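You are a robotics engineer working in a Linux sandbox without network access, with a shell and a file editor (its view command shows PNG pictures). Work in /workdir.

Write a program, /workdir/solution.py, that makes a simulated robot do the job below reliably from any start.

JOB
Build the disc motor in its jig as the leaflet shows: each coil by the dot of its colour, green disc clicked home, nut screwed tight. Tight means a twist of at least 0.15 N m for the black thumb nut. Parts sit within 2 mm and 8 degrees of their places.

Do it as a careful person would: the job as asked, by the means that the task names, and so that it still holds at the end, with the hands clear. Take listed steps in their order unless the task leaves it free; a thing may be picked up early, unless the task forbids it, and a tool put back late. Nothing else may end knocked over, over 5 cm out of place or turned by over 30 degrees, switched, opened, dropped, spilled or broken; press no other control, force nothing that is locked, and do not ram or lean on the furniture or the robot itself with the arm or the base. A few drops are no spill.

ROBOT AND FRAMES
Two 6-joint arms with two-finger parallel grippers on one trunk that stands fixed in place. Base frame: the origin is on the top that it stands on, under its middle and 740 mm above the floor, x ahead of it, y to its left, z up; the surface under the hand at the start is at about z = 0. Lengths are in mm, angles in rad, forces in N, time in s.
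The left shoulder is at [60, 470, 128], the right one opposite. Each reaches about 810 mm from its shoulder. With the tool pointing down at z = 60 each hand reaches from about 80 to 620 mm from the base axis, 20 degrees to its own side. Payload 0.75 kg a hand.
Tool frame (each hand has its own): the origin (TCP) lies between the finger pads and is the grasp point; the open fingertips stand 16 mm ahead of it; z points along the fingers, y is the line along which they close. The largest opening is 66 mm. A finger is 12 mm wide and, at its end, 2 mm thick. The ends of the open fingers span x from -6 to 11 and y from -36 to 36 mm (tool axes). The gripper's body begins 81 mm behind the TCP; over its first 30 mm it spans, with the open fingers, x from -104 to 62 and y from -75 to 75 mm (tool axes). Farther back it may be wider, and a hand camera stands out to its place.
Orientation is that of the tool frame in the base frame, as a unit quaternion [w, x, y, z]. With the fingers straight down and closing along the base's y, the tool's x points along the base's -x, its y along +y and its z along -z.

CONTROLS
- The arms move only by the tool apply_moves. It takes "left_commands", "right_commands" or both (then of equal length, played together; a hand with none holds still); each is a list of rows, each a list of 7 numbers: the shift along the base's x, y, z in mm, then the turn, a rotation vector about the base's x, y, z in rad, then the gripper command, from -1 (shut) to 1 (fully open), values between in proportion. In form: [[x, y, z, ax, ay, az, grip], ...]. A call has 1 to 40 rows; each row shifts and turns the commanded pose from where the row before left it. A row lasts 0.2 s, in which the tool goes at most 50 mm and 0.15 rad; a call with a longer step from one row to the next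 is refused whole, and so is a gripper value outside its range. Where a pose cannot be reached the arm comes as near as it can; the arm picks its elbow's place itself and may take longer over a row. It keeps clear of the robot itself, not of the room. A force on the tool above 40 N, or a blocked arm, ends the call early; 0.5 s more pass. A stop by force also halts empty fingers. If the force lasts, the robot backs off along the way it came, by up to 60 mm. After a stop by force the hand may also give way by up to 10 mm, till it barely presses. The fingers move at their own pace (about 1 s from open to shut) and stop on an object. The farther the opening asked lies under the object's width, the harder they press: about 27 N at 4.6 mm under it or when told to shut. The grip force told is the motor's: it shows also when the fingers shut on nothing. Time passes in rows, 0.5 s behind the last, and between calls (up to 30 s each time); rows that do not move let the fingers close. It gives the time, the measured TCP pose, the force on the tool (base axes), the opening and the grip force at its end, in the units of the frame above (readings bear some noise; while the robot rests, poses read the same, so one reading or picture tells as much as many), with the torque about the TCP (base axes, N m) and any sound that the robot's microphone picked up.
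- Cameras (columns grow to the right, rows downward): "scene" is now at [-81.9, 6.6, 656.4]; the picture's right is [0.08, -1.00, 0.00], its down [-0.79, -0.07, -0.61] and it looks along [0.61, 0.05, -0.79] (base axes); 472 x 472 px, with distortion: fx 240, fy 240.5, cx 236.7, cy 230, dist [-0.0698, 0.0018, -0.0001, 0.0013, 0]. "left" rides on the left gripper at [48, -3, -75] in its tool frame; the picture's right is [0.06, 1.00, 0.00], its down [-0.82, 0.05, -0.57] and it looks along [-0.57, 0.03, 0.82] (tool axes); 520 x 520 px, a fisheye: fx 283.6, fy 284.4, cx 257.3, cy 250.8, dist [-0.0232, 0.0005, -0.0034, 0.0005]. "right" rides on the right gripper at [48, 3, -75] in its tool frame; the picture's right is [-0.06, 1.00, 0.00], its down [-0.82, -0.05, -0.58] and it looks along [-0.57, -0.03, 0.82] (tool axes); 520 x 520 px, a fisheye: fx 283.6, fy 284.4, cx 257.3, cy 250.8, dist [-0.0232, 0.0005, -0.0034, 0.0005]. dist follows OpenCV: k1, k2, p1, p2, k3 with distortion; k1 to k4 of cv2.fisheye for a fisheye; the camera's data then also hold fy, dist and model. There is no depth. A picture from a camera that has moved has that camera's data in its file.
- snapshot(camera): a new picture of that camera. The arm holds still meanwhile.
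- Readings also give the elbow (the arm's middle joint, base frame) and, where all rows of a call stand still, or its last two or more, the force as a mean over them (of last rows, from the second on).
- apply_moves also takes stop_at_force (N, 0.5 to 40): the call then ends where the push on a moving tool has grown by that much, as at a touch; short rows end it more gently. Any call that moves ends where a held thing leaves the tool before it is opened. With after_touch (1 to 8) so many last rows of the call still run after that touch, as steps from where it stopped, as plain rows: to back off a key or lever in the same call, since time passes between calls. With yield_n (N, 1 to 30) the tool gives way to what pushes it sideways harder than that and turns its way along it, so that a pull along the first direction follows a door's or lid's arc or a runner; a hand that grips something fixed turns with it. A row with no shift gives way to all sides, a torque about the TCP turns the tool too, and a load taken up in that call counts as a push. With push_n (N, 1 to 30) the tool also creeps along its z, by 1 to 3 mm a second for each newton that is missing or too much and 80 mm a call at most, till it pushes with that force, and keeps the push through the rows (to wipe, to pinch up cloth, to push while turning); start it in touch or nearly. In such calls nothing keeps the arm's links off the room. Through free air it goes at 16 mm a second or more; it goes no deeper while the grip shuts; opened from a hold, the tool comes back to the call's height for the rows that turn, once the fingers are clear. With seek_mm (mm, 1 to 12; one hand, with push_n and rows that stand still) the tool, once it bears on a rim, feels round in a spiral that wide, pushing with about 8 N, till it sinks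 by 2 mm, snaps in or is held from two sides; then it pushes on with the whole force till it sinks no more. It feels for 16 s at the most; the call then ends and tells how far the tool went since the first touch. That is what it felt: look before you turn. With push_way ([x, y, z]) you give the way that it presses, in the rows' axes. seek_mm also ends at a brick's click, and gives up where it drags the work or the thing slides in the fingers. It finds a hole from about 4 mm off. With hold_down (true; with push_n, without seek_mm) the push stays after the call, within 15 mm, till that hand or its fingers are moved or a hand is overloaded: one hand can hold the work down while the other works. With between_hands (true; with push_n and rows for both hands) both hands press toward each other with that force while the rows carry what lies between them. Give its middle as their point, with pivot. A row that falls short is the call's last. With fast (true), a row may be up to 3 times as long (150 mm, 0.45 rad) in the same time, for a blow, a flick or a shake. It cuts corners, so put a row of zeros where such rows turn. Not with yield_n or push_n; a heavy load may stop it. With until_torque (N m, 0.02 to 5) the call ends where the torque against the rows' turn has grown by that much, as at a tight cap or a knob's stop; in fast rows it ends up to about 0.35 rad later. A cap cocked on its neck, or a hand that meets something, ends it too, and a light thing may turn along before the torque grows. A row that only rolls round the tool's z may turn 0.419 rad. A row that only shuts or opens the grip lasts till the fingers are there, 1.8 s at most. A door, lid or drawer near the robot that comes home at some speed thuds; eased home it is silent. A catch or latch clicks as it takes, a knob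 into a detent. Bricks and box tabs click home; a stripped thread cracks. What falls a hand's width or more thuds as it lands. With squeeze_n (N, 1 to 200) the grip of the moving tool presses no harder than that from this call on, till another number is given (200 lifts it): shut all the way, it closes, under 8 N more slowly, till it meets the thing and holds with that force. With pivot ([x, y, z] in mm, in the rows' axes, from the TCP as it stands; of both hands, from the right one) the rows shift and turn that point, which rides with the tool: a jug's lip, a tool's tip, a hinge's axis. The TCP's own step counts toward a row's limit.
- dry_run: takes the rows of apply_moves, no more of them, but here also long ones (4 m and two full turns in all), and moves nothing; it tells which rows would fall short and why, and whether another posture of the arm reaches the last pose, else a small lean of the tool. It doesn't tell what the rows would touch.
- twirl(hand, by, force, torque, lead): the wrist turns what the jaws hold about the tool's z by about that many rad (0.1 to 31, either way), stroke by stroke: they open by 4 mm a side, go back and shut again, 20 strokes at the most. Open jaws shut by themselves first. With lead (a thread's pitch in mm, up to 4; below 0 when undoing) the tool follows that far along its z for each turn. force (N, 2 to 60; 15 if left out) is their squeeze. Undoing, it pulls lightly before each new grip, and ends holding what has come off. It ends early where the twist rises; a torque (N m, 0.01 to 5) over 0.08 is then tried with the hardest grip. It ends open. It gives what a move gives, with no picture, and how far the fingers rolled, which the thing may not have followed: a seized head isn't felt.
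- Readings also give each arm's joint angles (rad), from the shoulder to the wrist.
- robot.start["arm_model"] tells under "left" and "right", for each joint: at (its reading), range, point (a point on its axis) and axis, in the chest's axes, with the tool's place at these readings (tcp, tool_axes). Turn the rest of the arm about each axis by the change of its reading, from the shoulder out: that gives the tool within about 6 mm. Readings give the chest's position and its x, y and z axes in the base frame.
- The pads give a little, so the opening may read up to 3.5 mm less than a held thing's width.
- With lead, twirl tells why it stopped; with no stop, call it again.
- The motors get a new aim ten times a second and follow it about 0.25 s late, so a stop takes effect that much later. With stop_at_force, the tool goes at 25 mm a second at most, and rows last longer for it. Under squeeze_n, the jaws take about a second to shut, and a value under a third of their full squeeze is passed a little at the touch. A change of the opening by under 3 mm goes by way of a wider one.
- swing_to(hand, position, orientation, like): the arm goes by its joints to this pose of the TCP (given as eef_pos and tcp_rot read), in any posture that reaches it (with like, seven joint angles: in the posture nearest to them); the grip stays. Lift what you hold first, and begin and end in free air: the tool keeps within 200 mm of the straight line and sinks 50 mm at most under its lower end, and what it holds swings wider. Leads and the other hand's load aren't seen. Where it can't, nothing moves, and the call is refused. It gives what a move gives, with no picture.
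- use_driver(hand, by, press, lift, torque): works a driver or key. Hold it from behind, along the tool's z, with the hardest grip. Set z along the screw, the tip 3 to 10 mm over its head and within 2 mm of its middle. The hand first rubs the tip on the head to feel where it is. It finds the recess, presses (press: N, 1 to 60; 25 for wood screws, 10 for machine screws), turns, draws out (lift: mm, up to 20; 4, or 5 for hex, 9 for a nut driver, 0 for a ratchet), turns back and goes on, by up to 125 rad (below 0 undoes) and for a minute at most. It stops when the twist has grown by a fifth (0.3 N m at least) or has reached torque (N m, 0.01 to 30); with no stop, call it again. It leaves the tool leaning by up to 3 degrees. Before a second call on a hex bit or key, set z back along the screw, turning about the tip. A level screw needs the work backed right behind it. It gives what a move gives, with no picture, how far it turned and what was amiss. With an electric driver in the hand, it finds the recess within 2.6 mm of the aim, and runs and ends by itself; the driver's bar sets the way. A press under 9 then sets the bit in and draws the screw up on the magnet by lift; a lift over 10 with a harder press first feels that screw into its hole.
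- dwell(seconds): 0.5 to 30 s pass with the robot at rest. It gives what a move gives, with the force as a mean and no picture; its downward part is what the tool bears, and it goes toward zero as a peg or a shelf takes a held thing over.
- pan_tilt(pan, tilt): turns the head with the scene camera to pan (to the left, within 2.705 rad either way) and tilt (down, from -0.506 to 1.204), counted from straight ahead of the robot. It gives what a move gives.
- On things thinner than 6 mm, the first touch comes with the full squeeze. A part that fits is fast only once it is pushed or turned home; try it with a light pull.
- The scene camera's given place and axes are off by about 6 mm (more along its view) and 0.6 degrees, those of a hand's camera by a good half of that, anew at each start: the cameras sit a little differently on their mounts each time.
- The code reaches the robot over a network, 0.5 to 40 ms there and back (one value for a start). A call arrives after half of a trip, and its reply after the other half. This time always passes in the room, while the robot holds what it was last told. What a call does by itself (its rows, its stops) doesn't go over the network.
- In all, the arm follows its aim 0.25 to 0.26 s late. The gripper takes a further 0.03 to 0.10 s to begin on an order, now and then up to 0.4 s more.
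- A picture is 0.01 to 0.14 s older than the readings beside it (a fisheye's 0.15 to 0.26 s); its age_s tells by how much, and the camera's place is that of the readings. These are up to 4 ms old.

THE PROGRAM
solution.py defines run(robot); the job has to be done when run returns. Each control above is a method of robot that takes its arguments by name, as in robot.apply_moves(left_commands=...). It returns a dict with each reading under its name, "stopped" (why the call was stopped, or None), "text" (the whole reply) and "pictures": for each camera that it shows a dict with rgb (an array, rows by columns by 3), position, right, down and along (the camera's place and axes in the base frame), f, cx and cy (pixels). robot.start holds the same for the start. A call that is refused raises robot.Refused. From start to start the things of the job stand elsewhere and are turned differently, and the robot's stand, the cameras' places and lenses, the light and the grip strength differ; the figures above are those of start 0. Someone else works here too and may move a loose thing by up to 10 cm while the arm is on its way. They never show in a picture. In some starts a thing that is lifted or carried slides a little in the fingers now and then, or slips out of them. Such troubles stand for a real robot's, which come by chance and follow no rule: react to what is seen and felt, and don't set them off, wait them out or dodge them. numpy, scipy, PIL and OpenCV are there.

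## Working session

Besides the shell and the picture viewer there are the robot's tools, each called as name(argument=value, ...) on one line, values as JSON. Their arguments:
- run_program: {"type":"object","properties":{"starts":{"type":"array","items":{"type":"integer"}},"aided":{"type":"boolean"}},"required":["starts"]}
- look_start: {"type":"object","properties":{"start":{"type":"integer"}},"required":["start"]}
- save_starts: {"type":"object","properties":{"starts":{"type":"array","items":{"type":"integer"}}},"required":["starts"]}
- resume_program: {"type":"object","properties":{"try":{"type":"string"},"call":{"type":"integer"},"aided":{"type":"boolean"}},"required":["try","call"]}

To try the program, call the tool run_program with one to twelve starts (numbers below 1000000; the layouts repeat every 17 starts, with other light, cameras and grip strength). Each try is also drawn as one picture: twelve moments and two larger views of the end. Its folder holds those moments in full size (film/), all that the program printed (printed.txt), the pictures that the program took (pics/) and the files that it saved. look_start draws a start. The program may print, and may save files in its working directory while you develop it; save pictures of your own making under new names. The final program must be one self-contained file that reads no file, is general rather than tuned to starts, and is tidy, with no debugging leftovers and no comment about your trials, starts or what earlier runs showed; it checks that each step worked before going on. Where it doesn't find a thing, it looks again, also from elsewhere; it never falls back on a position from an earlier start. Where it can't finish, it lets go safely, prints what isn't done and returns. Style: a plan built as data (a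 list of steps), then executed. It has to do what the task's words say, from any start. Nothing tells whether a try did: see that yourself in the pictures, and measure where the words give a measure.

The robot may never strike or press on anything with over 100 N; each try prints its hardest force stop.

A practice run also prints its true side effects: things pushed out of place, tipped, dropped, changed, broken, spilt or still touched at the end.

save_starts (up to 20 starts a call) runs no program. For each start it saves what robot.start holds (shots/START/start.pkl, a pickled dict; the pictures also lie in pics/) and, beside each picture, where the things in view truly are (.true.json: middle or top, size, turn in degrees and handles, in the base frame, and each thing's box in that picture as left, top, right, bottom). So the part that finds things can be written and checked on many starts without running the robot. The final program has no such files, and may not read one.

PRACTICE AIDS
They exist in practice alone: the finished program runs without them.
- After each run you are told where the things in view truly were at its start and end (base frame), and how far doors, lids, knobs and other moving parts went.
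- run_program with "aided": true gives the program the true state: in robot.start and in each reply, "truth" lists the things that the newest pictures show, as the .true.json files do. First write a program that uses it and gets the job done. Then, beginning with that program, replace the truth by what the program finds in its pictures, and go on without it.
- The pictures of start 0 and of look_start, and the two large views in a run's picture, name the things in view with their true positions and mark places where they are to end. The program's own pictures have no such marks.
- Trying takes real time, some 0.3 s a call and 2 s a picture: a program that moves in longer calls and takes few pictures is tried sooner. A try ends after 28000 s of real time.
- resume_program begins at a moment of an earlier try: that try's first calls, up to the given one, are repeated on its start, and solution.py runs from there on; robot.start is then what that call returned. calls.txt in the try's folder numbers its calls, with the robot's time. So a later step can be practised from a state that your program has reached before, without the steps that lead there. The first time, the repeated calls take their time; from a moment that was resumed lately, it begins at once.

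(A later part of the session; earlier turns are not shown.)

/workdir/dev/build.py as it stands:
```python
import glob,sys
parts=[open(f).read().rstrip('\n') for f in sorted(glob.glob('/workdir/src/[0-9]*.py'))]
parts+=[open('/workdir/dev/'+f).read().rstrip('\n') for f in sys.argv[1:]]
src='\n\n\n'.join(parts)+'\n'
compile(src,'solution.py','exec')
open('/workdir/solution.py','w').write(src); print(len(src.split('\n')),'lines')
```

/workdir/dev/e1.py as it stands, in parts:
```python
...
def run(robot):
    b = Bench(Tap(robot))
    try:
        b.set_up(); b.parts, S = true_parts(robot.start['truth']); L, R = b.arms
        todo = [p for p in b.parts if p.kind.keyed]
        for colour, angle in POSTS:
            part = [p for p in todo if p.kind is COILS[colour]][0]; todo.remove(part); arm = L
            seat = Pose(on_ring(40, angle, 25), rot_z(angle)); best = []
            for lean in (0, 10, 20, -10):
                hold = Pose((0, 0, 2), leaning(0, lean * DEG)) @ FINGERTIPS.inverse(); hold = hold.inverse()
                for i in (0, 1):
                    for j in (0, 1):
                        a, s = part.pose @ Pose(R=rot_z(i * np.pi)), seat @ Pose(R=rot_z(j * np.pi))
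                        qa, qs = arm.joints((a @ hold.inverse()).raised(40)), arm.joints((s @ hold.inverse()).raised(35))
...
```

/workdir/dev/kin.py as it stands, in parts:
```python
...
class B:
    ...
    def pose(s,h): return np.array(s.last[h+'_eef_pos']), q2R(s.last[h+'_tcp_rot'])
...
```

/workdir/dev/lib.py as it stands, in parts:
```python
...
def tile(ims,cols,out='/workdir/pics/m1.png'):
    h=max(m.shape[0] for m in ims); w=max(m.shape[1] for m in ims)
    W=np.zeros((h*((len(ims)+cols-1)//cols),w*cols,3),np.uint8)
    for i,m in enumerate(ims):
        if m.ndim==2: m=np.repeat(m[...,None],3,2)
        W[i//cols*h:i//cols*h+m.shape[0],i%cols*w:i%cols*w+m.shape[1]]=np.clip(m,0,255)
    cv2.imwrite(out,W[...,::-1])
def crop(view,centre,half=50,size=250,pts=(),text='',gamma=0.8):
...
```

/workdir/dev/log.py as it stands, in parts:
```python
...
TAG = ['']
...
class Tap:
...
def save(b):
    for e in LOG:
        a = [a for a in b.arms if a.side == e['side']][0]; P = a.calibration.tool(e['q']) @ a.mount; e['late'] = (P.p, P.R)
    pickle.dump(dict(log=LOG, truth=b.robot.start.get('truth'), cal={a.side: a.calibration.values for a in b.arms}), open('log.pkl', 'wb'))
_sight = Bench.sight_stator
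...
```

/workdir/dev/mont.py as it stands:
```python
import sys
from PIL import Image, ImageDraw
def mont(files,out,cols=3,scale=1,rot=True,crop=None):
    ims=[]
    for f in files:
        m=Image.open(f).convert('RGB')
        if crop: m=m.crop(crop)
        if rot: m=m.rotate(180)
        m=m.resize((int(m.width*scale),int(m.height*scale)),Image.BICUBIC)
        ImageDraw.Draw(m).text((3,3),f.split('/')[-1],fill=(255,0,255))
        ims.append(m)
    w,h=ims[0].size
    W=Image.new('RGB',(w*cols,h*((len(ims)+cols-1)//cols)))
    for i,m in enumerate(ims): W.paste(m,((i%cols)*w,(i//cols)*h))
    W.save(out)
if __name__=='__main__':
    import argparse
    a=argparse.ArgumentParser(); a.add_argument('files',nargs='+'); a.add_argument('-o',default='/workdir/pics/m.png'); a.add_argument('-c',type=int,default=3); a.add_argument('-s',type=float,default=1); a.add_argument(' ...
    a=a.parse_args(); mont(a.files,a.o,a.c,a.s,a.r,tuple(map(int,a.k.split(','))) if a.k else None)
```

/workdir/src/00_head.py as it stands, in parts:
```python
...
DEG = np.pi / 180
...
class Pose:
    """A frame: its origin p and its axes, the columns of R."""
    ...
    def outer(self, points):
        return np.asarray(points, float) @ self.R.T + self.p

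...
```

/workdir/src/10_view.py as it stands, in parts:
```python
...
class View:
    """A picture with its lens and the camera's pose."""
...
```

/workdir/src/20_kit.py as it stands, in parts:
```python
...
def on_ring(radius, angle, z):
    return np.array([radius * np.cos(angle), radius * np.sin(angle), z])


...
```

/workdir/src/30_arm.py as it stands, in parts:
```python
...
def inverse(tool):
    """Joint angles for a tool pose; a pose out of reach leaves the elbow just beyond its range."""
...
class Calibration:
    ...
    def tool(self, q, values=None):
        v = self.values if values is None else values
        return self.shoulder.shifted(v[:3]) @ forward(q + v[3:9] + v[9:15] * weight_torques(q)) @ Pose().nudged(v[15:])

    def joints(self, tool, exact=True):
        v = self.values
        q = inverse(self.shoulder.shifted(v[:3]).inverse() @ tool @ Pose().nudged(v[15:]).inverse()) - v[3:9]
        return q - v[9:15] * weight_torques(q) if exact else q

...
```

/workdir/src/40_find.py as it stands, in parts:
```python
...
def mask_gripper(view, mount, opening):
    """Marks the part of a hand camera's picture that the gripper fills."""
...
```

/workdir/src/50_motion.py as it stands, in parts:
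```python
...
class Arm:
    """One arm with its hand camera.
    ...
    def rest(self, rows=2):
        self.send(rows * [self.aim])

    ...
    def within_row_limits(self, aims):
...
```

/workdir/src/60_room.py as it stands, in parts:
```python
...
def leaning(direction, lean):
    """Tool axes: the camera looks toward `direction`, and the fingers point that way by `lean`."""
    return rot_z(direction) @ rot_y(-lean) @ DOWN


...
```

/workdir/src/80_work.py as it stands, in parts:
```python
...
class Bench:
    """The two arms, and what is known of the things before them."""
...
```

run_program(starts=[0], aided=true)

```text
start 0: the program ran to its end; ended at 200 s after 157 calls; force stops 0; side effects: none; picture: runs/008_start0/film.png
truly, at the start (base frame, mm): red motor coil middle [470.0, 120.0, 25.0], turned 106.0 degrees; yellow motor coil middle [316.0, 190.0, 25.0], turned -45.0 degrees; blue motor coil middle [359.0, 145.0, 25.0], turned -90.0 degrees; red motor coil middle [359.0, 205.0, 25.0], turned -90.0 degrees; yellow motor coil middle [261.0, 52.0, 25.0], turned -68.0 degrees; blue motor coil middle [403.0, 206.0, 25.0], turned -55.0 degrees; steel thrust bearing middle [248.0, 160.0, 20.0], turned -72.0 degrees; motor rotor middle [452.0, -204.0, 32.0], turned -172.0 degrees; brass collar middle [508.0, 195.0, 11.0], turned 18.0 degrees; green contact disc middle [251.0, -198.0, 22.0], turned -105.0 degrees; black thumb nut middle [452.0, 278.0, 22.0], turned -38.0 degrees; grey work shirt middle [338.0, -421.0, 46.0], its own corners (two of the hem, then the upper outer ends) [[433.0, -463.0, 2.0], [404.0, -445.0, 2.0], [435.0, -382.0, 31.0], [433.0, -394.0, 4.0]], the middle of its top edge [280.0, -399.0,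 80.0], 12% lying open; blue work shirt middle [326.0, 488.0, 44.0], its own corners (two of the hem, then the upper outer ends) [[233.0, 480.0, 3.0], [336.0, 505.0, 2.0], [245.0, 364.0, 12.0], [258.0, 547.0, 1.0]], the middle of its top edge [434.0, 456.0, 5.0], 12% lying open; motor stator middle [359.0, 25.0, 58.0], turned -90.0 degrees; motor board middle [359.0, 25.0, 12.0], turned -90.0 degrees; motor leaflet middle [629.0, 25.0, 133.0], turned -90.0 degrees
truly, at the end (base frame, mm): red motor coil middle [360.0, -32.0, 38.0], turned -34.0 degrees; yellow motor coil middle [393.0, 6.0, 35.0], turned -30.0 degrees; blue motor coil middle [393.0, 45.0, 35.0], turned -150.0 degrees; red motor coil middle [357.0, 51.0, 38.0], turned 130.0 degrees; yellow motor coil middle [324.0, 45.0, 35.0], turned -30.0 degrees; blue motor coil middle [333.0, -10.0, 37.0], turned 34.0 degrees; steel thrust bearing middle [248.0, 160.0, 20.0], turned -72.0 degrees; motor rotor middle [452.0, -204.0, 32.0], turned -172.0 degrees; brass collar middle [508.0, 195.0, 11.0], turned 19.0 degrees; green contact disc middle [251.0, -198.0, 22.0], turned -105.0 degrees; black thumb nut middle [452.0, 278.0, 22.0], turned -37.0 degrees; motor stator middle [358.0, 26.0, 58.0], turned -90.0 degrees; motor board middle [359.0, 25.0, 12.0], turned -90.0 degrees; grey work shirt middle [338.0, -421.0, 46.0], its own corners (two of the hem, then the upper outer ends) [[433.0, -463.0, 2.0], [404.0, -445.0, 2.0], [435.0, -382.0, 31.0], [433.0, -394.0, 4.0]], the middle of its top edge [280.0, -399.0, 80.0], 12% lying open; motor leaflet middle [629.0, 25.0, 133.0], turned -90.0 degrees
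.8  11.5  -1.7  -1.    0.4]
 z 10 [ 0.3 -1.2 16.3  0.8 -1.5  0.3] [1.6, -1.5, 8.1] [  6.7 -11.7  21.6   2.7 -13.8  -6.4]
 z 3 [ 1.8 -1.7 15.4 -0.8 -1.1 -0.2] [0.3, 0.3, 11.9] [  8.    1.4  25.3  -9.4 -17.1   3.2]
 z -2 [ 0.4  0.5  1.4 -0.1 -0.5  0.1] [-0.2, 0.2, 13.8] [ 7.9 25.1 11.1 -5.   8.6 -3.5]
at part [-1.2  1.5 -2.9  0.3  0.1  0.1]
blue opening 20.6 26.7
  sight l True [ 0.7 -0.  -0.7 -0.3  0.3 -0. ]
above [-3.3  3.   1.5  0.9 -2.   0.5]
settled 6 [ 0.1  0.1  4.4 -0.2 -0.6 -0. ]
 z 16 [-0.2 -0.1 17.6  0.2  0.6  0. ] [0.7, -0.1, 0.1] [ -7.9 -17.9  15.8   3.8  -9.9  -5.4]
 z 10 [ 0.5 -0.8 16.4 -0.1  0.3 -0. ] [1.6, -2.6, 7.0] [ -7.8 -16.4  29.    3.6 -22.9  -6.6]
 z 3 [ 0.7 -1.2 16.3 -0.9 -0.4  0.1] [0.8, 0.2, 12.1] [ -6.8  -0.2  25.4   2.  -22.5  -3.9]
 z -2 [-0.3  0.4 -0.1  0.1  0.1  0. ] [-1.8, 2.8, 10.0] [-6.2 21.6 14.   2.9  5.  -4.2]
at part [ 0.5 -0.4  1.  -0.1 -0.8  0. ]
red opening 22.9 26.7
  sight l True [ 0.1 -0.2 -0.2 -0.  -0.2 -0.2]
above [-2.1  0.8  7.  -0.5  0.1 -0.3]
settled 6 [-0.8 -0.9  1.2 -1.6 -0.6 -0.3]
 z 16 [ 2.1 -1.8 18.   0.7  0.2  0.3] [2.6, -3.5, 1.9] [ -5.7 -16.4  18.3  -5.3  -1.9  12.2]
 z 10 [ 2.9 -3.3 17.6 -0.3 -0.5  0.3] [2.5, -2.8, 7.1] [-5.7 -6.  18.5 -3.9  1.4 10.4]
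 z 3 [ 3.6 -5.1 16.9 -1.9 -1.5 -0. ] [2.0, -1.5, 12.9] [-5.6 12.1 26.4 -1.5 -4.3  4.4]
 z -2 [ 3.4 -4.7 15.1 -1.6 -1.6  0.5] [-0.1, 0.1, 19.2] [-3.8 45.4 26.2 -1.9 14.9  5.1]
at part [ 0.5  0.2 -3.2  0.4  0.2 -0.1]
yellow opening 20.6 27.2
  sight l True [ 0.3 -0.2 -0.3 -0.  -0.2 -0.2]
above [-1.9  2.3  0.6 -0.6  0.7  0.3]
settled 3 [ 0.3 -0.  -1.4 -0.7  0.4 -0.1]
 z 16 [ 1.2 -1.2 19.   0.  -0.9  0.1] [0.2, -2.0, 1.6] [ 8.2 -1.8 20.1  2.9 -9.   6.4]
 z 10 [ 0.5 -1.5 17.3 -0.5 -1.   0. ] [-0.5, -1.1, 9.6] [  8.3   3.   26.9  -0.4 -21.1   5.3]
 z 3 [-0.2  1.2  0.8  0.7 -0.6  0.5] [1.2, -3.7, 2.0] [ 8.6 14.1 14.8  0.3  8.4  2.9]
 z -2 [ 0.3  0.2  0.2  0.5 -0.7  0.2] [-1.5, 1.2, 10.8] [  8.6  14.1  17.6  -4.  -13.9  10.3]
at part [-1.9  0.9 -4.5  0.2  0.5  0.1]
blue opening 20.9 26.7
  sight l True [ 0.5 -0.5 -1.3  0.8 -0.3  0.1]
above [-0.8  0.7  3.6 -3.5  0.4  0. ]
settled 6 [ 0.1 -0.9  1.4 -0.6  0.7 -0.1]
 z 16 [ 1.3 -2.1 18.8 -0.3 -1.1  0.1] [3.5, -6.5, 0.1] [  8.1 -13.   18.9  -1.9  -2.8   7.3]
 z 10 [ 1.7 -3.5 18.1 -1.4 -1.5  0.1] [2.5, -6.1, 2.9] [ 8.  -1.  15.5 -0.5  3.2  7.2]
 z 3 [ 1.9 -3.5 17.9 -1.3 -1.7  0.1] [-0.2, -0.5, 13.9] [ 9.1 39.7 15.1  0.2  9.   8. ]
 z -2 [ 2.1 -3.5 17.7 -1.2 -1.8  0. ] [-0.8, 3.1, 16.5] [ 9.6 47.5 17.   1.2  3.   8.3]
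```

```bash
cd /workdir && head -32 runs/008_start0/printed.txt; cat >> dev/lib.py <<'E'
def load(run):
    d=pickle.load(open(glob.glob(f'/workdir/runs/{run}/log.pkl')[0],'rb')); V=[]
    for e in d['log']:
        v=View(e['picture']); v.pose=Pose(*e.get('fit',e['late'])); v.mount=Pose(*e['mount']); mask_gripper(v,v.mount,e['opening']); v.e=e; v.tag=e['tag']; v.tool=v.pose@v.mount.inverse(); V.append(v)
    return d,V
def D6(e): return e*[1,1,1,57.3,57.3,57.3]
E
cd dev; cat > b2.py <<'E'
from lib import *
d,V=load('008_start0'); print([(i,v.tag) for i,v in enumerate(V)])
ims=[]
for i in (9,10,14,18,22,30):
    v=V[i]; P=v.tool@Pose(*v.e['hold']); ims.append(crop(v,P.outer([0,0,5]),95,400,text=str(i)))
tile(ims,3)
E
python b2.py
```

```text
  sight l True [ 6.9 11.8  0.8  0.1  1.2 -1.6]
  sight l True [ 0.  -0.2 -0.  -0.1  0.2  0. ]
  sight l True [-0.3  0.1  0.1 -0.  -0.   0. ]
  sight r True [ 9.2  4.7 -3.4 -1.9 -0.5  2.4]
  sight r True [ 0.1 -0.2  0.  -0.3 -0.  -0.1]
  sight r True [ 0.2 -0.3  0.6  0.1 -0.1 -0. ]
at part [-3.4  0.  -0.3  0.5  0.3  0.1]
red opening 20.0 27.6
  sight l True [-0.1 -0.4  0.2  0.1  0.   0. ]
above [-1.2  1.7  4.7  0.3 -0.   0.1]
settled 6 [-0.1  0.1 -2.1 -0.2 -0.2  0.1]
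 z 16 [ 2.3 -2.5 17.9 -0.3 -0.4 -0.2] [3.5, -5.3, 0.6] [ -6.5 -17.4  18.   -0.5   4.8  -9.1]
 z 10 [ 3.  -3.6 17.9 -1.1 -0.8 -0.2] [4.5, -7.2, 6.5] [-6.7 -2.3  7.6 -4.9 14.6 -9.4]
 z 3 [ 3.4 -4.6 18.1 -2.4 -1.6 -0.2] [0.0, 2.0, 11.1] [-6.4 26.6  5.1 -5.2 17.2 -9.7]
 z -2 [ 3.5 -4.9 17.8 -2.1 -1.3 -0. ] [-4.5, 6.4, 18.4] [-7.  36.3 24.1 -2.5 -1.2 -7.9]
at part [-0.9  1.1 -2.4  0.3  0.3 -0.3]
yellow opening 20.9 27.0
  sight l True [-0.2 -0.2  0.  -0.2  0.  -0.1]
above [-0.2  4.2  5.  -0.5  0.9  0.4]
settled 6 [ 0.3 -0.8  2.9 -1.6  0.9 -0.4]
 z 16 [-0.1 -1.  16.8  1.1 -1.2 -0.2] [2.7, -3.4, 3.9] [  5.9 -16.8  11.5  -1.7  -1.    0.4]
 z 10 [ 0.3 -1.2 16.3  0.8 -1.5  0.3] [1.6, -1.5, 8.1] [  6.7 -11.7  21.6   2.7 -13.8  -6.4]
 z 3 [ 1.8 -1.7 15.4 -0.8 -1.1 -0.2] [0.3, 0.3, 11.9] [  8.    1.4  25.3  -9.4 -17.1   3.2]
 z -2 [ 0.4  0.5  1.4 -0.1 -0.5  0.1] [-0.2, 0.2, 13.8] [ 7.9 25.1 11.1 -5.   8.6 -3.5]
at part [-1.2  1.5 -2.9  0.3  0.1  0.1]
blue opening 20.6 26.7
  sight l True [ 0.7 -0.  -0.7 -0.3  0.3 -0. ]
above [-3.3  3.   1.5  0.9 -2.   0.5]
settled 6 [ 0.1  0.1  4.4 -0.2 -0.6 -0. ]
 z 16 [-0.2 -0.1 17.6  0.2  0.6  0. ] [0.7, -0.1, 0.1] [ -7.9 -17.9  15.8   3.8  -9.9  -5.4]
 z 10 [ 0.5 -0.8 16.4 -0.1  0.3 -0. ] [1.6, -2.6, 7.0] [ -7.8 -16.4  29.    3.6 -22.9  -6.6]
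 z 3 [ 0.7 -1.2 16.3 -0.9 -0.4  0.1] [0.8, 0.2, 12.1] [ -6.8  -0.2  25.4   2.  -22.5  -3.9]
[(0, ''), (1, ''), (2, ''), (3, ''), (4, ''), (5, ''), (6, ''), (7, ''), (8, 'look red'), (9, 'held red'), (10, 'held red'), (11, 'released'), (12, 'look yellow'), (13, 'held yellow'), (14, 'held yellow'), (15, 'released'), (16, 'look blue'), (17, 'held blue'), (18, 'held blue'), (19, 'released'), (20, 'look red'), (21, 'held red'), (22, 'held red'), (23, 'released'), (24, 'look yellow'), (25, 'held yellow'), (26, 'held yellow'), (27, 'released'), (28, 'look blue'), (29, 'held blue'), (30, 'held blue'), (31, 'released')]
```

View /workdir/pics/m1.png

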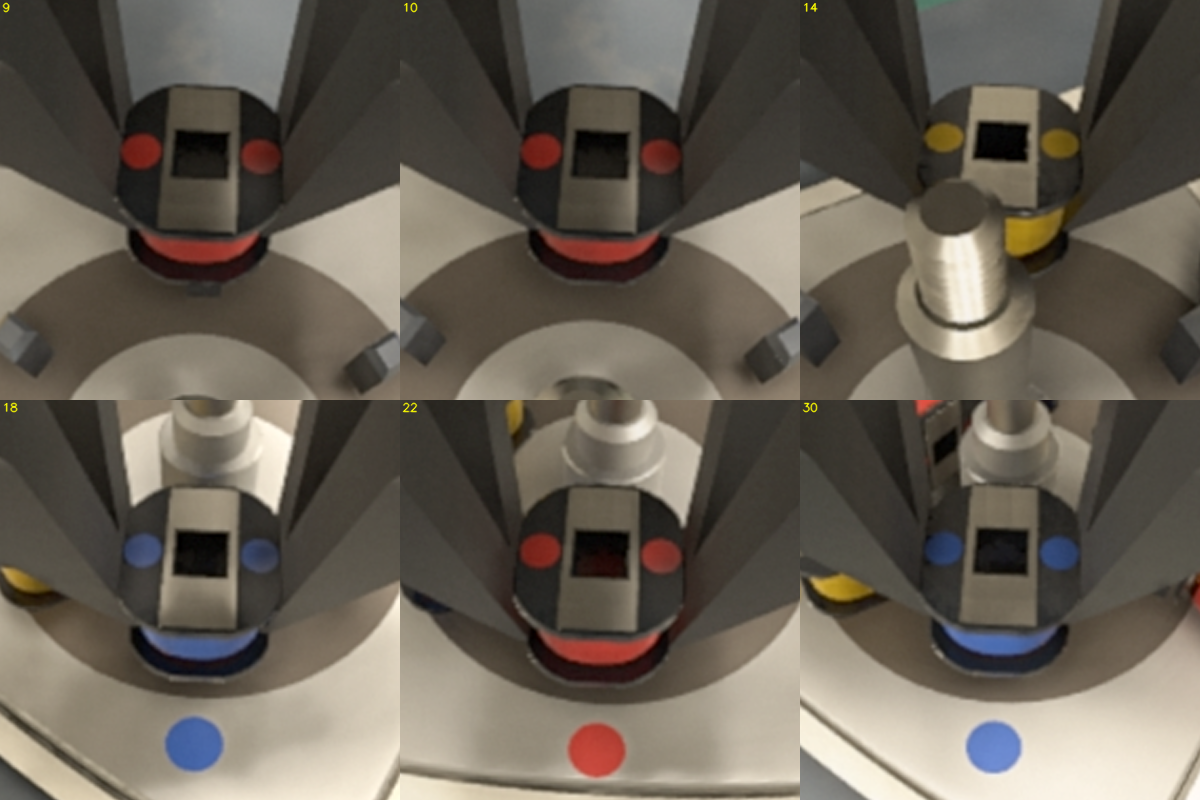

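```bash
cd /workdir && cat >> dev/log.py <<'E'
MOVES = []
_send = Arm.send
def send(self, aims, **k):
    a0, q0 = self.aim.copy(), self.q.copy(); ok = _send(self, aims, **k); r = self.reply
    MOVES.append(dict(side=self.side, a0=a0, q0=q0, aims=np.array(aims), q=self.q.copy(), k=k, call=self.robot.n, tag=TAG[0], grip=self.grip, opening=self.opening,
                      force=r[self.side + '_wrist_force'], moment=r[self.side + '_moment'], text=r['text'], stopped=r['stopped'], time=r['time'], tool=(self.tool.p, self.tool.R)))
    return ok
Arm.send = send
E
sed -i 's/pickle.dump(dict(log=LOG,/pickle.dump(dict(log=LOG, moves=MOVES,/' dev/log.py
sed -i 's/for colour, angle in POSTS:/for colour, angle in POSTS[:2]:/' dev/e1.py; python dev/build.py log.py e1.py
```

```text
929 lines
```

run_program(starts=[0], aided=true)

```text
start 0: the program ran to its end; ended at 87 s after 64 calls; force stops 0; side effects: none; picture: runs/009_start0/film.png
truly, at the start (base frame, mm): red motor coil middle [470.0, 120.0, 25.0], turned 106.0 degrees; yellow motor coil middle [316.0, 190.0, 25.0], turned -45.0 degrees; blue motor coil middle [359.0, 145.0, 25.0], turned -90.0 degrees; red motor coil middle [359.0, 205.0, 25.0], turned -90.0 degrees; yellow motor coil middle [261.0, 52.0, 25.0], turned -68.0 degrees; blue motor coil middle [403.0, 206.0, 25.0], turned -55.0 degrees; steel thrust bearing middle [248.0, 160.0, 20.0], turned -72.0 degrees; motor rotor middle [452.0, -204.0, 32.0], turned -172.0 degrees; brass collar middle [508.0, 195.0, 11.0], turned 18.0 degrees; green contact disc middle [251.0, -198.0, 22.0], turned -105.0 degrees; black thumb nut middle [452.0, 278.0, 22.0], turned -38.0 degrees; grey work shirt middle [338.0, -421.0, 46.0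], its own corners (two of the hem, then the upper outer ends) [[433.0, -463.0, 2.0], [404.0, -445.0, 2.0], [435.0, -382.0, 31.0], [433.0, -394.0, 4.0]], the middle of its top edge [280.0, -399.0, 80.0], 12% lying open; blue work shirt middle [326.0, 488.0, 44.0], its own corners (two of the hem, then the upper outer ends) [[233.0, 480.0, 3.0], [336.0, 505.0, 2.0], [245.0, 364.0, 12.0], [258.0, 547.0, 1.0]], the middle of its top edge [434.0, 456.0, 5.0], 12% lying open; motor stator middle [359.0, 25.0, 58.0], turned -90.0 degrees; motor board middle [359.0, 25.0, 12.0], turned -90.0 degrees; motor leaflet middle [629.0, 25.0, 133.0], turned -90.0 degrees
truly, at the end (base frame, mm): red motor coil middle [359.0, -15.0, 35.0], turned 90.0 degrees; yellow motor coil middle [394.0, 4.0, 35.0], turned -31.0 degrees; blue motor coil middle [359.0, 145.0, 25.0], turned -90.0 degrees; red motor coil middle [359.0, 205.0, 25.0], turned -90.0 degrees; yellow motor coil middle [261.0, 52.0, 25.0], turned -68.0 degrees; blue motor coil middle [403.0, 206.0, 25.0], turned -55.0 degrees; steel thrust bearing middle [248.0, 160.0, 20.0], turned -72.0 degrees; motor rotor middle [452.0, -204.0, 32.0], turned -172.0 degrees; brass collar middle [508.0, 195.0, 11.0], turned 18.0 degrees; green contact disc middle [251.0, -198.0, 22.0], turned -105.0 degrees; black thumb nut middle [452.0, 278.0, 22.0], turned -38.0 degrees; motor stator middle [359.0, 25.0, 58.0], turned -90.0 degrees; motor board middle [359.0, 25.0, 12.0], turned -90.0 degrees; grey work shirt middle [338.0, -421.0, 46.0], its own corners (two of the hem, then the upper outer ends) [[433.0, -463.0, 2.0], [404.0, -445.0, 2.0], [435.0, -382.0, 31.0], [433.0, -394.0, 4.0]], the middle of its top edge [280.0, -399.0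, 80.0], 12% lying open; motor leaflet middle [629.0, 25.0, 133.0], turned -90.0 degrees
  sight l True [ 6.9 11.8  1.   0.2  1.2 -1.6]
  sight l True [-0.2 -0.2 -0.4 -0.1  0.1  0. ]
  sight l True [-0.  -0.1  0.1 -0.1  0.1 -0.1]
  sight r True [ 9.1  4.9 -3.  -2.1 -0.7  2.4]
  sight r True [ 0.1 -0.2 -0.5 -0.2  0.2  0. ]
  sight r True [ 0.3 -0.2  0.6  0.2 -0.  -0. ]
at part [-0.5 -1.   0.7  0.  -0.3 -0.3]
red opening 22.9 27.1
  sight l True [ 0.2 -0.4  0.3 -0.   0.1  0.1]
above [-1.3 -0.5  2.6 -0.2  0.1  0.1]
settled 5 [-0.2  0.2  1.7 -0.  -0.1  0.1]
 z 16 [ 0.2  0.5 16.   0.2 -0.  -0.1] [4.2, -7.4, 0.7] [ -6.1 -14.6  10.   -0.   -4.2  -8.2]
 z 10 [ 0.1  0.3 13.   0.1 -0.1 -0.1] [3.8, -6.7, 0.4] [ -5.2 -14.4  19.6  -5.5 -14.3  -6.6]
 z 3 [-0.5 -0.1  4.9 -0.1 -0.1 -0.1] [5.5, -7.3, 0.5] [ -4.8 -14.2  15.7  -3.3  -9.9  -8.2]
 z -2 [-0.2  0.2  0.7 -0.3 -0.3 -0.1] [4.3, -7.7, 2.6] [-5.4 -9.6 10.3  5.  -6.3 -8.6]
at part [-0.4  2.4 -5.6  0.7  0.3  0. ]
yellow opening 21.5 27.7
  sight l True [ 0.6 -1.   0.7 -0.   0.1 -0.1]
above [-0.5  4.   5.  -0.3  0.6  0.4]
settled 6 [-0.3  0.9  1.  -1.2  0.6 -0.2]
 z 16 [ 1.6 -1.5 19.1  1.  -0.9  0.2] [1.2, -2.0, 2.4] [  2.6 -11.3  20.9   0.6  -6.   -6.6]
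 z 10 [ 1.5 -1.7 16.8  0.9 -1.   0.7] [-0.2, 0.2, 10.8] [  3.3 -13.1  35.7  -5.4 -23.2   2.1]
 z 3 [ 2.3 -2.2 15.5  0.2 -1.7  0.3] [1.5, -0.3, 11.8] [  3.4   0.5  25.2  -8.5 -12.9   5.8]
 z -2 [ 1.9 -1.3 -0.2 -0.3 -1.9  0.4] [1.8, -1.2, 10.4] [ 2.9 -1.1 17.6 -5.2 -0.7 -1.9]
```

```bash
cd /workdir/dev && cat > b3.py <<'E'
from lib import *
np.set_printoptions(precision=0,linewidth=220)
d=pickle.load(open(glob.glob('../runs/'+sys.argv[1]+'/log.pkl')[0],'rb'))
f=lambda a:' '.join(f'{x:4.0f}' for x in a)
for m in d['moves']:
    if int(sys.argv[2])<=m['call']<=int(sys.argv[3]): print(m['call'],len(m['aims']),'daim',f((m['aims'][-1]-m['a0'])*1000),'|dq',f((m['q']-m['q0'])*1000),'|s',f((m['aims'][-1]-m['q'])*1000),'|F',f(m['force']))
print(d['moves'][20]['text'])
E
python b3.py 009* 20 42
```

```text
20 8 daim   -4  153 -275    4  214  601 |dq   -3  158 -285    2  217  599 |s  -11  -12   -5    6   -1    3 |F   -6    4    0
21 2 daim    0  -18    0  -15    5    7 |dq   -2    0   -6   -9   13   11 |s   -7  -30    2   -3   -9   -0 |F   -4    3   -2
22 2 daim    0   -9    0    9   -4  -15 |dq    0   -1   -1    3  -10  -12 |s   -7  -26    3    3    3   -3 |F    4   -2   -2
23 4 daim   -2   32   69    8  -86   -5 |dq    0    5   58    6  -77   -2 |s   -9    9   13    6   -7   -6 |F    0   -1    2
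24 2 daim    0    0    0    0    0    0 |dq   -0    0    2    1   -2   -0 |s   -9    9   11    3   -2   -6 |F    2   -1    4
25 17 daim -311  136 -397    2  259  -31 |dq -313  137 -395    6  257  -26 |s   -7    8    9   -1    0  -10 |F    0   -2    1
27 2 daim    0    0   33   -7  -33   -0 |dq    0    2   30   -6  -36   -2 |s   -8    6   11   -2    3   -8 |F    1   -0    1
28 1 daim    0    0    0   -2    6    1 |dq   -0    0   11   -1   -5   -0 |s   -7    6   -0   -4   13   -7 |F    3   -4    2
29 1 daim    0  -25    0    0    1    0 |dq   -1   -0    1   -1    3    0 |s   -6  -19   -2   -3    1   -7 |F    1   -2   -1
30 1 daim    0   -2    0    8   -6   -1 |dq    0   -1   -1    1    2    0 |s   -7  -19   -1    4   -7   -8 |F    1   -3   -1
31 1 daim    0   -0    0    0   -3    0 |dq   -0   -2   -2    1   -5   -1 |s   -7  -16    1    3   -1   -7 |F    4   -8    0
32 1 daim    0    0    0    0    0    0 |dq    0   -2   -0   -0   -3    0 |s   -7  -15    1    3    1   -7 |F    4   -7    1
34 2 daim    0    0   26   -0  -17   -1 |dq   -0    0   18    3  -12    0 |s   -6  -15   10   -0   -4   -8 |F    4   -7    1
35 2 daim    0    0   20   -4  -22   -1 |dq   -1   -0   10    2  -11   -2 |s   -5  -14   20   -5  -14   -7 |F    4   -7    0
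36 4 daim    0    0   24   -0  -26   -1 |dq   -0   -0   28   -2  -30    0 |s   -5  -14   16   -3  -10   -8 |F    6   -7    0
37 3 daim    0    0   17    9  -19   -0 |dq    1   -5   23    0  -23    0 |s   -5  -10   10    5   -6   -9 |F    4   -8    3
38 2 daim    0    0    0    0    0    0 |dq    0   -6   14    2  -10   -0 |s   -6   -4   -4    3    4   -9 |F    4   -8    1
39 5 daim    0  -20  -84   -0   88    1 |dq   -1   -3  -82    5   91   -0 |s   -5  -20   -6   -2    2   -8 |F   -0    0   -3
41 11 daim  200 -776 1340   -5 -630 -581 |dq  188 -801 1321   11 -609 -599 |s    7    7   12  -18  -20   10 |F    4   -4   -1
time: 51.1
left_eef_pos: [357.6, -20.7, 60.4]
left_tcp_rot: [0.009, 0.696, 0.718, 0.007]
left_wrist_force: [4.1, -7.9, 0.0]
left_moment: [0.02, 0.03, 0.0]
left_opening: 22.0
left_grasp_force: 27.0
left_joint angles: [1.031, 0.895, 0.0, 0.705, -0.019, 1.527, -0.51]
left_elbow: [198.9, 236.9, 269.0]
right_eef_pos: [293.8, -435.5, 263.8]
right_tcp_rot: [0.01, 0.022, 1.0, 0.008]
right_wrist_force: [0.9, 0.4, 1.1]
right_moment: [-0.02, -0.01, 0.06]
right_opening: 66.1
right_grasp_force: 0.0
right_joint angles: [0.136, -0.412, 0.0, 1.861, 0.012, 1.672, 0.18]
right_elbow: [-5.1, -478.8, 427.0]
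left joints allow a turn about the tool's z of: [2.443, -3.491]
chest position: [-0.1, 0.1, 127.9]
chest axes: [[1.0, 0.0, 0.0], [0.0, 1.0, 0.0], [0.0, 0.0, 1.0]]
head pan, tilt: [0.084, 0.913]
```

```bash
cd /workdir && cat > dev/e2.py <<'E'
VERBOSE = False
def run(robot):
    b = Bench(Tap(robot)); rng = np.random.default_rng(1)
    try:
        arm = Arm(b.robot, 'right', Pose()); b.arms = [arm]; arm.rest(2); arm.rest(2)
        for reach in (450, 520, 570):
            P = Pose(arm.root * [1, 1, 0] + on_ring(reach, 55 * DEG, 90 if reach > 530 else 130), leaning(50 * DEG, 0))
            TAG[0] = f'go{reach}'; q = arm.joints(P)
            arm.send(arm.within_row_limits(list(np.linspace(arm.aim, q, 12)[1:])))
            TAG[0] = f'creep{reach}'
            for k in range(3): arm.rest(1)
            for j, d in ((2, -30), (2, 30), (2, -30), (4, 15), (4, -15), (4, -5), (4, -5), (3, 10), (3, -10), (1, -30), (1, 30)):
                a = arm.aim.copy(); a[j] += d / 1000; arm.send([a]); arm.rest(1); arm.rest(3)
            TAG[0] = f'rand{reach}'; q0 = arm.aim.copy(); q = q0
            for k in range(100):
                q = q0 + 0.9 * (q - q0) + rng.normal(0, 1, 6) * rng.choice([0, .004, .012], 6); arm.send([q] * rng.choice([1, 1, 3]))
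    except Exception: traceback.print_exc()
    save(b)
E
python dev/build.py log.py e2.py
```

```text
907 lines
```

run_program(starts=[8], aided=true)

```text
start 8: the program ran to its end; ended at 361 s after 413 calls; force stops 0; side effects: shirt grey was pushed out of place; shirt grey is still touched; picture: runs/010_start8/film.png
truly, at the start (base frame, mm): red motor coil middle [408.0, 106.0, 25.0], turned 178.0 degrees; yellow motor coil middle [205.0, 178.0, 25.0], turned -41.0 degrees; blue motor coil middle [321.0, 133.0, 25.0], turned 77.0 degrees; red motor coil middle [300.0, 239.0, 25.0], turned -67.0 degrees; yellow motor coil middle [264.0, 136.0, 25.0], turned 151.0 degrees; blue motor coil middle [414.0, 226.0, 25.0], turned 34.0 degrees; steel thrust bearing middle [291.0, 311.0, 12.0], turned -31.0 degrees; motor rotor middle [381.0, -140.0, 32.0], turned -90.0 degrees; brass collar middle [144.0, 148.0, 5.0], turned 66.0 degrees; green contact disc middle [223.0, -211.0, 22.0], turned 6.0 degrees; black thumb nut middle [336.0, 334.0, 7.0], turned -159.0 degrees; grey work shirt middle [322.0, -420.0, 55.0], its own corners (two of the hem, then the upper outer ends) [[383.0, -463.0, 2.0], [354.0, -445.0, 2.0], [402.0, -358.0, 20.0], [383.0, -394.0, 1.0]], the middle of its top edge [321.0, -367.0, 75.0], 12% lying open; blue work shirt middle [276.0, 488.0, 44.0], its own corners (two of the hem, then the upper outer ends) [[183.0, 480.0, 3.0], [286.0, 505.0, 2.0], [195.0, 364.0, 12.0], [208.0, 547.0, 1.0]], the middle of its top edge [384.0, 456.0, 5.0], 12% lying open; motor stator middle [309.0, 25.0, 58.0], turned -90.0 degrees; motor board middle [309.0, 25.0, 12.0], turned -90.0 degrees
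truly, at the end (base frame, mm): red motor coil middle [408.0, 106.0, 25.0], turned 178.0 degrees; yellow motor coil middle [205.0, 178.0, 25.0], turned -41.0 degrees; blue motor coil middle [321.0, 133.0, 25.0], turned 77.0 degrees; red motor coil middle [300.0, 239.0, 25.0], turned -67.0 degrees; yellow motor coil middle [264.0, 136.0, 25.0], turned 151.0 degrees; blue motor coil middle [414.0, 226.0, 25.0], turned 34.0 degrees; steel thrust bearing middle [291.0, 313.0, 11.0], turned -33.0 degrees; motor rotor middle [381.0, -140.0, 32.0], turned -90.0 degrees; brass collar middle [144.0, 148.0, 5.0], turned 66.0 degrees; green contact disc middle [223.0, -211.0, 22.0], turned 6.0 degrees; black thumb nut middle [336.0, 334.0, 7.0], turned -159.0 degrees; motor stator middle [309.0, 25.0, 58.0], turned -90.0 degrees; motor board middle [309.0, 25.0, 12.0], turned -90.0 degrees; motor leaflet middle [561.0, 43.0, 133.0], turned -90.0 degrees; grey work shirt middle [337.0, -199.0, 37.0], its own corners (two of the hem, then the upper outer ends) [[396.0, -451.0, 2.0], [367.0, -422.0, 9.0], [385.0, -271.0, 9.0], [394.0, -192.0, 27.0]], the middle of its top edge [326.0, -110.0, 19.0], 24% lying open; blue work shirt middle [276.0, 488.0, 44.0], its own corners (two of the hem, then the upper outer ends) [[183.0, 480.0, 3.0], [286.0, 505.0, 2.0], [195.0, 364.0, 12.0], [208.0, 547.0, 1.0]], the middle of its top edge [384.0, 456.0, 5.0], 12% lying open
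```

```bash
cd /workdir/dev && sed -i '$d' b3.py && python b3.py 010* 1 30 | cut -c1-112; echo;  python b3.py 010* 277 298 | cut -c1-112
```

```text
1 2 daim    0    0    0    0    0    0 |dq    0    0   -1    0    3    0 |s   -0   -0    1   -0   -3   -0 |F   -
2 2 daim    0    0    0    0    0    0 |dq   -0    0   -0   -0   -0   -0 |s   -0   -0    1   -0   -3   -0 |F   -
3 11 daim  958  406 -301   -2 -128   85 |dq  948  398 -265   -2 -146   82 |s   10    8  -35    0   16    3 |F   
4 1 daim    0    0    0    0    0    0 |dq    0    1   -1    0   -0    0 |s   10    7  -34   -0   16    3 |F   -
5 1 daim    0    0    0    0    0    0 |dq   -0    0   -0    1    0   -0 |s   11    7  -34   -1   16    3 |F   -
6 1 daim    0    0    0    0    0    0 |dq   -0    0   -1   -0    0   -0 |s   11    6  -32   -1   15    3 |F   -
7 1 daim    0    0  -30    0    0    0 |dq    2    2  -30   -2    3   -0 |s    9    5  -33    2   12    3 |F   -
8 1 daim    0    0    0    0    0    0 |dq    0   -1   -2    0    1    0 |s    8    5  -31    2   11    3 |F   -
9 3 daim    0    0    0    0    0    0 |dq    0    0   -1    0    0    0 |s    8    5  -30    2   11    3 |F   -
10 1 daim    0    0   30    0    0    0 |dq   -0   -0    7   -1    3   -0 |s    8    5   -6    3    8    4 |F   
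11 1 daim    0    0    0    0    0    0 |dq    0    0    0   -0    0    0 |s    8    5   -7    3    8    3 |F   
12 3 daim    0    0    0    0    0    0 |dq    0    1   -0   -0    0    0 |s    8    4   -6    4    7    3 |F   
13 1 daim    0    0  -30    0    0    0 |dq    1    1   -7    0   -2    0 |s    7    4  -30    3    9    3 |F   
14 1 daim    0    0    0    0    0    0 |dq   -0   -0   -3    0   -0   -0 |s    8    4  -27    3    9    3 |F   
15 3 daim    0    0    0    0    0    0 |dq    0    0   -1    0    0    0 |s    8    4  -26    3    9    3 |F   
16 1 daim    0    0    0    0   15    0 |dq    0    0   -0    1   12    0 |s    7    4  -25    3   12    3 |F   
17 1 daim    0    0    0    0    0    0 |dq    0    0   -0    0   -0    0 |s    7    4  -25    3   13    3 |F   
18 3 daim    0    0    0    0    0    0 |dq    0    0   -1    0    0    0 |s    7    3  -24    3   12    3 |F   
19 1 daim    0    0    0    0  -15    0 |dq   -0   -0   -0   -1   -9    5 |s    7    4  -24    3    6   -2 |F   
20 1 daim    0    0    0    0    0    0 |dq    0   -0   -1    0    2    0 |s    7    4  -22    3    3   -2 |F   
21 3 daim    0    0    0    0    0    0 |dq    0    0   -0    0   -0    0 |s    7    4  -22    3    3   -2 |F   
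22 1 daim    0    0    0    0   -5    0 |dq   -0    1   -7   -0    3   -0 |s    7    2  -15    3   -4   -2 |F   
23 1 daim    0    0    0    0    0    0 |dq   -0    0   -0   -0   -0   -0 |s    7    2  -14    3   -4   -2 |F   
24 3 daim    0    0    0    0    0    0 |dq    0   -0   -0    0   -0    0 |s    7    2  -14    3   -4   -2 |F   
25 1 daim    0    0    0    0   -5    0 |dq    0    1   -0    4  -11   -2 |s    7    2  -14   -0    1   -0 |F   
26 1 daim    0    0    0    0    0    0 |dq    0   -0   -0    0    0    0 |s    7    2  -14   -0    1   -0 |F   
27 3 daim    0    0    0    0    0    0 |dq    0    0   -0    0   -0    0 |s    7    2  -14   -0    1   -0 |F   
28 1 daim    0    0    0   10    0    0 |dq   -0   -0   -0    5    0   -0 |s    7    2  -13    5    1    0 |F   
29 1 daim    0    0    0    0    0    0 |dq   -0   -0   -0    1   -0   -0 |s    7    2  -13    3    1    0 |F   
30 3 daim    0    0    0    0    0    0 |dq    0    0   -0    0   -0    0 |s    7    2  -13    3    1    0 |F   

277 11 daim  -49  287 -357   31   68   -3 |dq  -45  278 -325   28   62   -4 |s   -3    6  -34    3   13   -0 |F 
278 1 daim    0    0    0    0    0    0 |dq   -0    1   -1   -0   -0   -0 |s   -2    5  -33    3   13   -0 |F  
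279 1 daim    0    0    0    0    0    0 |dq    0   -0   -0   -0   -0    0 |s   -3    5  -33    3   14   -0 |F  
280 1 daim    0    0    0    0    0    0 |dq   -0    1   -1   -0    0   -0 |s   -2    5  -31    4   13   -0 |F  
281 1 daim    0    0  -30    0    0    0 |dq   -1    3  -24    1   -4   -0 |s   -2    2  -37    3   17    0 |F  
282 1 daim    0    0    0    0    0    0 |dq   -0    0   -2   -0    1   -0 |s   -2    1  -35    3   16    0 |F  
283 3 daim    0    0    0    0    0    0 |dq   -0   -0   -0   -0    0   -0 |s   -1    2  -34    3   16    0 |F  
284 1 daim    0    0   30    0    0    0 |dq   -2    1   12    3   -0    0 |s    1    1  -16    0   16   -0 |F  
285 1 daim    0    0    0    0    0    0 |dq   -0    0    0    0    0   -0 |s    1    0  -17    0   16   -0 |F  
286 3 daim    0    0    0    0    0    0 |dq   -0    0    0   -0    0   -0 |s    1    0  -17    0   16   -0 |F  
287 1 daim    0    0  -30    0    0    0 |dq   -0    4  -30    0   14   -0 |s    1   -4  -16   -0    2    0 |F  
288 1 daim    0    0    0    0    0    0 |dq   -0    0   -1   -0    0   -0 |s    1   -4  -16   -0    2    0 |F  
289 3 daim    0    0    0    0    0    0 |dq   -0    0   -0   -0   -0   -0 |s    1   -4  -16   -0    2    0 |F  
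290 1 daim    0    0    0    0   15    0 |dq    0   -0    6   -3   -3    0 |s    1   -4  -21    2   20   -0 |F  
291 1 daim    0    0    0    0    0    0 |dq   -0   -1    1   -0   -0   -0 |s    1   -3  -23    3   20   -0 |F  
292 3 daim    0    0    0    0    0    0 |dq   -0    0    0   -0    0   -0 |s    1   -4  -23    3   20   -0 |F  
293 1 daim    0    0    0    0  -15    0 |dq   -0    1   -0    4   -1    0 |s    2   -4  -23   -2    6   -0 |F  
294 1 daim    0    0    0    0    0    0 |dq   -0   -0   -0   -0   -0   -0 |s    2   -4  -22   -2    6   -0 |F  
295 3 daim    0    0    0    0    0    0 |dq   -0   -0   -0    0   -0   -0 |s    2   -4  -22   -2    7   -0 |F  
296 1 daim    0    0    0    0   -5    0 |dq   -0   -0    0    0  -13   -0 |s    2   -4  -23   -2   15   -0 |F  
297 1 daim    0    0    0    0    0    0 |dq   -0   -0    0   -0    0   -0 |s    2   -4  -23   -2   14   -0 |F  
298 3 daim    0    0    0    0    0    0 |dq   -0    0    0   -0    0   -0 |s    2   -4  -23   -2   14   -0 |F  
```

```bash
cd /workdir/dev && python mont.py ../runs/010_start8/film/00_*.png ../runs/010_start8/film/01_*.png ../runs/010_start8/pics/000_right.png -c 3 -s 0.7 -o ../pics/m1.png; python b3.py 010* 176 215 | cut -c1-106
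```

```text
176 3 daim    0    0    0    0    0    0 |dq   -0    0   -0   -0   -0    1 |s    2   -1  -14    4   11    
177 3 daim    0    0    2    0    4   10 |dq   -0    0    0    0   -0    6 |s    2   -2  -12    3   15    
178 1 daim   -6    8    3    0    7   -5 |dq    1    4    0    0   10   -0 |s   -4    2  -10    3   12   -
179 1 daim    7   -8    3   -0   -1   -4 |dq    0    0    1    0    2    1 |s    3   -6   -8    3    9   -
180 1 daim   -5    0   10   11    7    1 |dq   -1    0   11   10   -2   -0 |s   -2   -6   -9    5   17   -
181 1 daim   -4    0   -2   12   -2   -1 |dq   -3   -0    1   12    7   -2 |s   -3   -6  -13    4    9   -
182 1 daim    8   -1   -2   -4   -6  -10 |dq   -0   -0    0   -3   -5   -5 |s    5   -7  -15    4    8   -
183 1 daim   -2    1   -1    8   -1    4 |dq    0    0   -0   10   -2   -1 |s    3   -6  -16    2    9   -
184 3 daim    0    0   -5    6  -18   -7 |dq    0   -0   -1    2  -14   -1 |s    3   -6  -21    6    5   -
185 1 daim    0    1   -5   27   -0    1 |dq   -0    1   -5   28   -2   -4 |s    4   -5  -21    5    7   -
186 1 daim   -7   11    8    5   -1    1 |dq   -1    5   -0    3   -4    0 |s   -2    0  -13    7   10   -
187 3 daim    9    4  -17   -7   -4    1 |dq   -0    4   -2   -1   -9   -0 |s    7    1  -28    2   15   -
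188 1 daim   -0   -2   -4    5   -9    1 |dq    0    4  -13   -1    1    0 |s    7   -5  -19    9    4   -
189 1 daim   10  -27    1    4    5    7 |dq   14   -8   -0    5    0   11 |s    3  -24  -18    8    9   -
190 1 daim   -1    9    3   -7   -5   -6 |dq   -0    0   -0    2   -1   -2 |s    2  -15  -14   -1    5   -
191 3 daim   -7    1    1   -6    3    1 |dq   -1    1   -1  -12    0   -5 |s   -4  -15  -12    5    7   -
192 3 daim   -8    0   17  -13    9    1 |dq   -7   -0    5  -10   10   -0 |s   -4  -14   -0    3    6   -
193 3 daim    0   -0    1  -11    0    1 |dq   -0   -0    2  -10   -1    0 |s   -4  -14   -2    2    8   -
194 3 daim    0    9   -2   -3   -2    0 |dq   -2    0   -0   -2   -2    0 |s   -2   -5   -3    0    7   -
195 3 daim   25   -1   -1   13   -1   -3 |dq   19   -1    7    5   -6   -0 |s    4   -5  -12    8   13   -
196 1 daim   -1    7   -1   -4   -1    1 |dq   -0    0    0    1    3   -0 |s    4    2  -13    3    9   -
197 3 daim   -2   -1   -1    5    2    4 |dq    0    1   -1    0    7    0 |s    2   -0  -13    8    4    
198 1 daim   -0   -3   -1   -2    2    0 |dq   -0    0   -0    0    4    0 |s    2   -4  -13    6    2    
199 3 daim   -2   -4   -1    0   -6  -19 |dq    0   -0   -0    3   -6  -14 |s   -1   -7  -14    3    3   -
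200 1 daim   -2   -0   -4   -1  -15    4 |dq   -1    0   -0   -1  -22   -0 |s   -1   -8  -18    4   10    
201 1 daim    4   10   -0  -11    9    2 |dq    1    0    2  -10    2    0 |s    1    3  -20    3   18    
202 1 daim   -2   -1    5   -3  -19    1 |dq   -0   -0    1   -0   -8   -0 |s   -0    2  -16    1    7    
203 3 daim   22   -1   -4   -3   -2    1 |dq   11    0    1    0   -5   -0 |s   12    1  -20   -2    9    
204 1 daim   -4  -21   -9   10    3   -1 |dq   -1    0   -5   -1    7    0 |s    8  -20  -25    9    6    
205 1 daim    3   -3   -1   -2   -3   -1 |dq    0   -0   -3    4   -9   -0 |s   11  -23  -23    3   12    
206 3 daim   -7    9    1  -17    5   -2 |dq    1   -1    0  -15    2    0 |s    3  -13  -22    1   15    
207 1 daim   -3   -6   -6    3    4    2 |dq   -1   -0  -13   -0   18   -0 |s    0  -19  -14    5    1    
208 1 daim   -9    4    8  -14   10   -2 |dq  -10    0    1  -11    2   -0 |s    1  -16   -7    1   10    
209 1 daim   -2    0    1   -0    3    2 |dq   -3   -1    7    0   -2   -1 |s    1  -15  -13    0   15    
210 3 daim    3    0    4    8   11   24 |dq   -1    0   -0    4   17   18 |s    6  -14   -9    5    8    
211 1 daim   -5    0   -0    4    1    9 |dq   -0    1   -0    5    7   12 |s    0  -14   -8    4    3    
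212 1 daim   -1    0   10  -21    1    3 |dq   -2   -1    6  -15   -3    0 |s    1  -13   -5   -2    7   1
213 1 daim   -6  -15    1  -17    1    1 |dq   -3   -6    3  -20   -2    7 |s   -2  -23   -6    1   10    
214 1 daim   -5    9    2    5  -22    1 |dq   -6   -2   11    2  -26   -0 |s   -0  -13  -15    4   13    
215 3 daim   -0    1    1    3    4   -2 |dq   -2    0    0    6    4   -0 |s    1  -12  -15    1   14    
```

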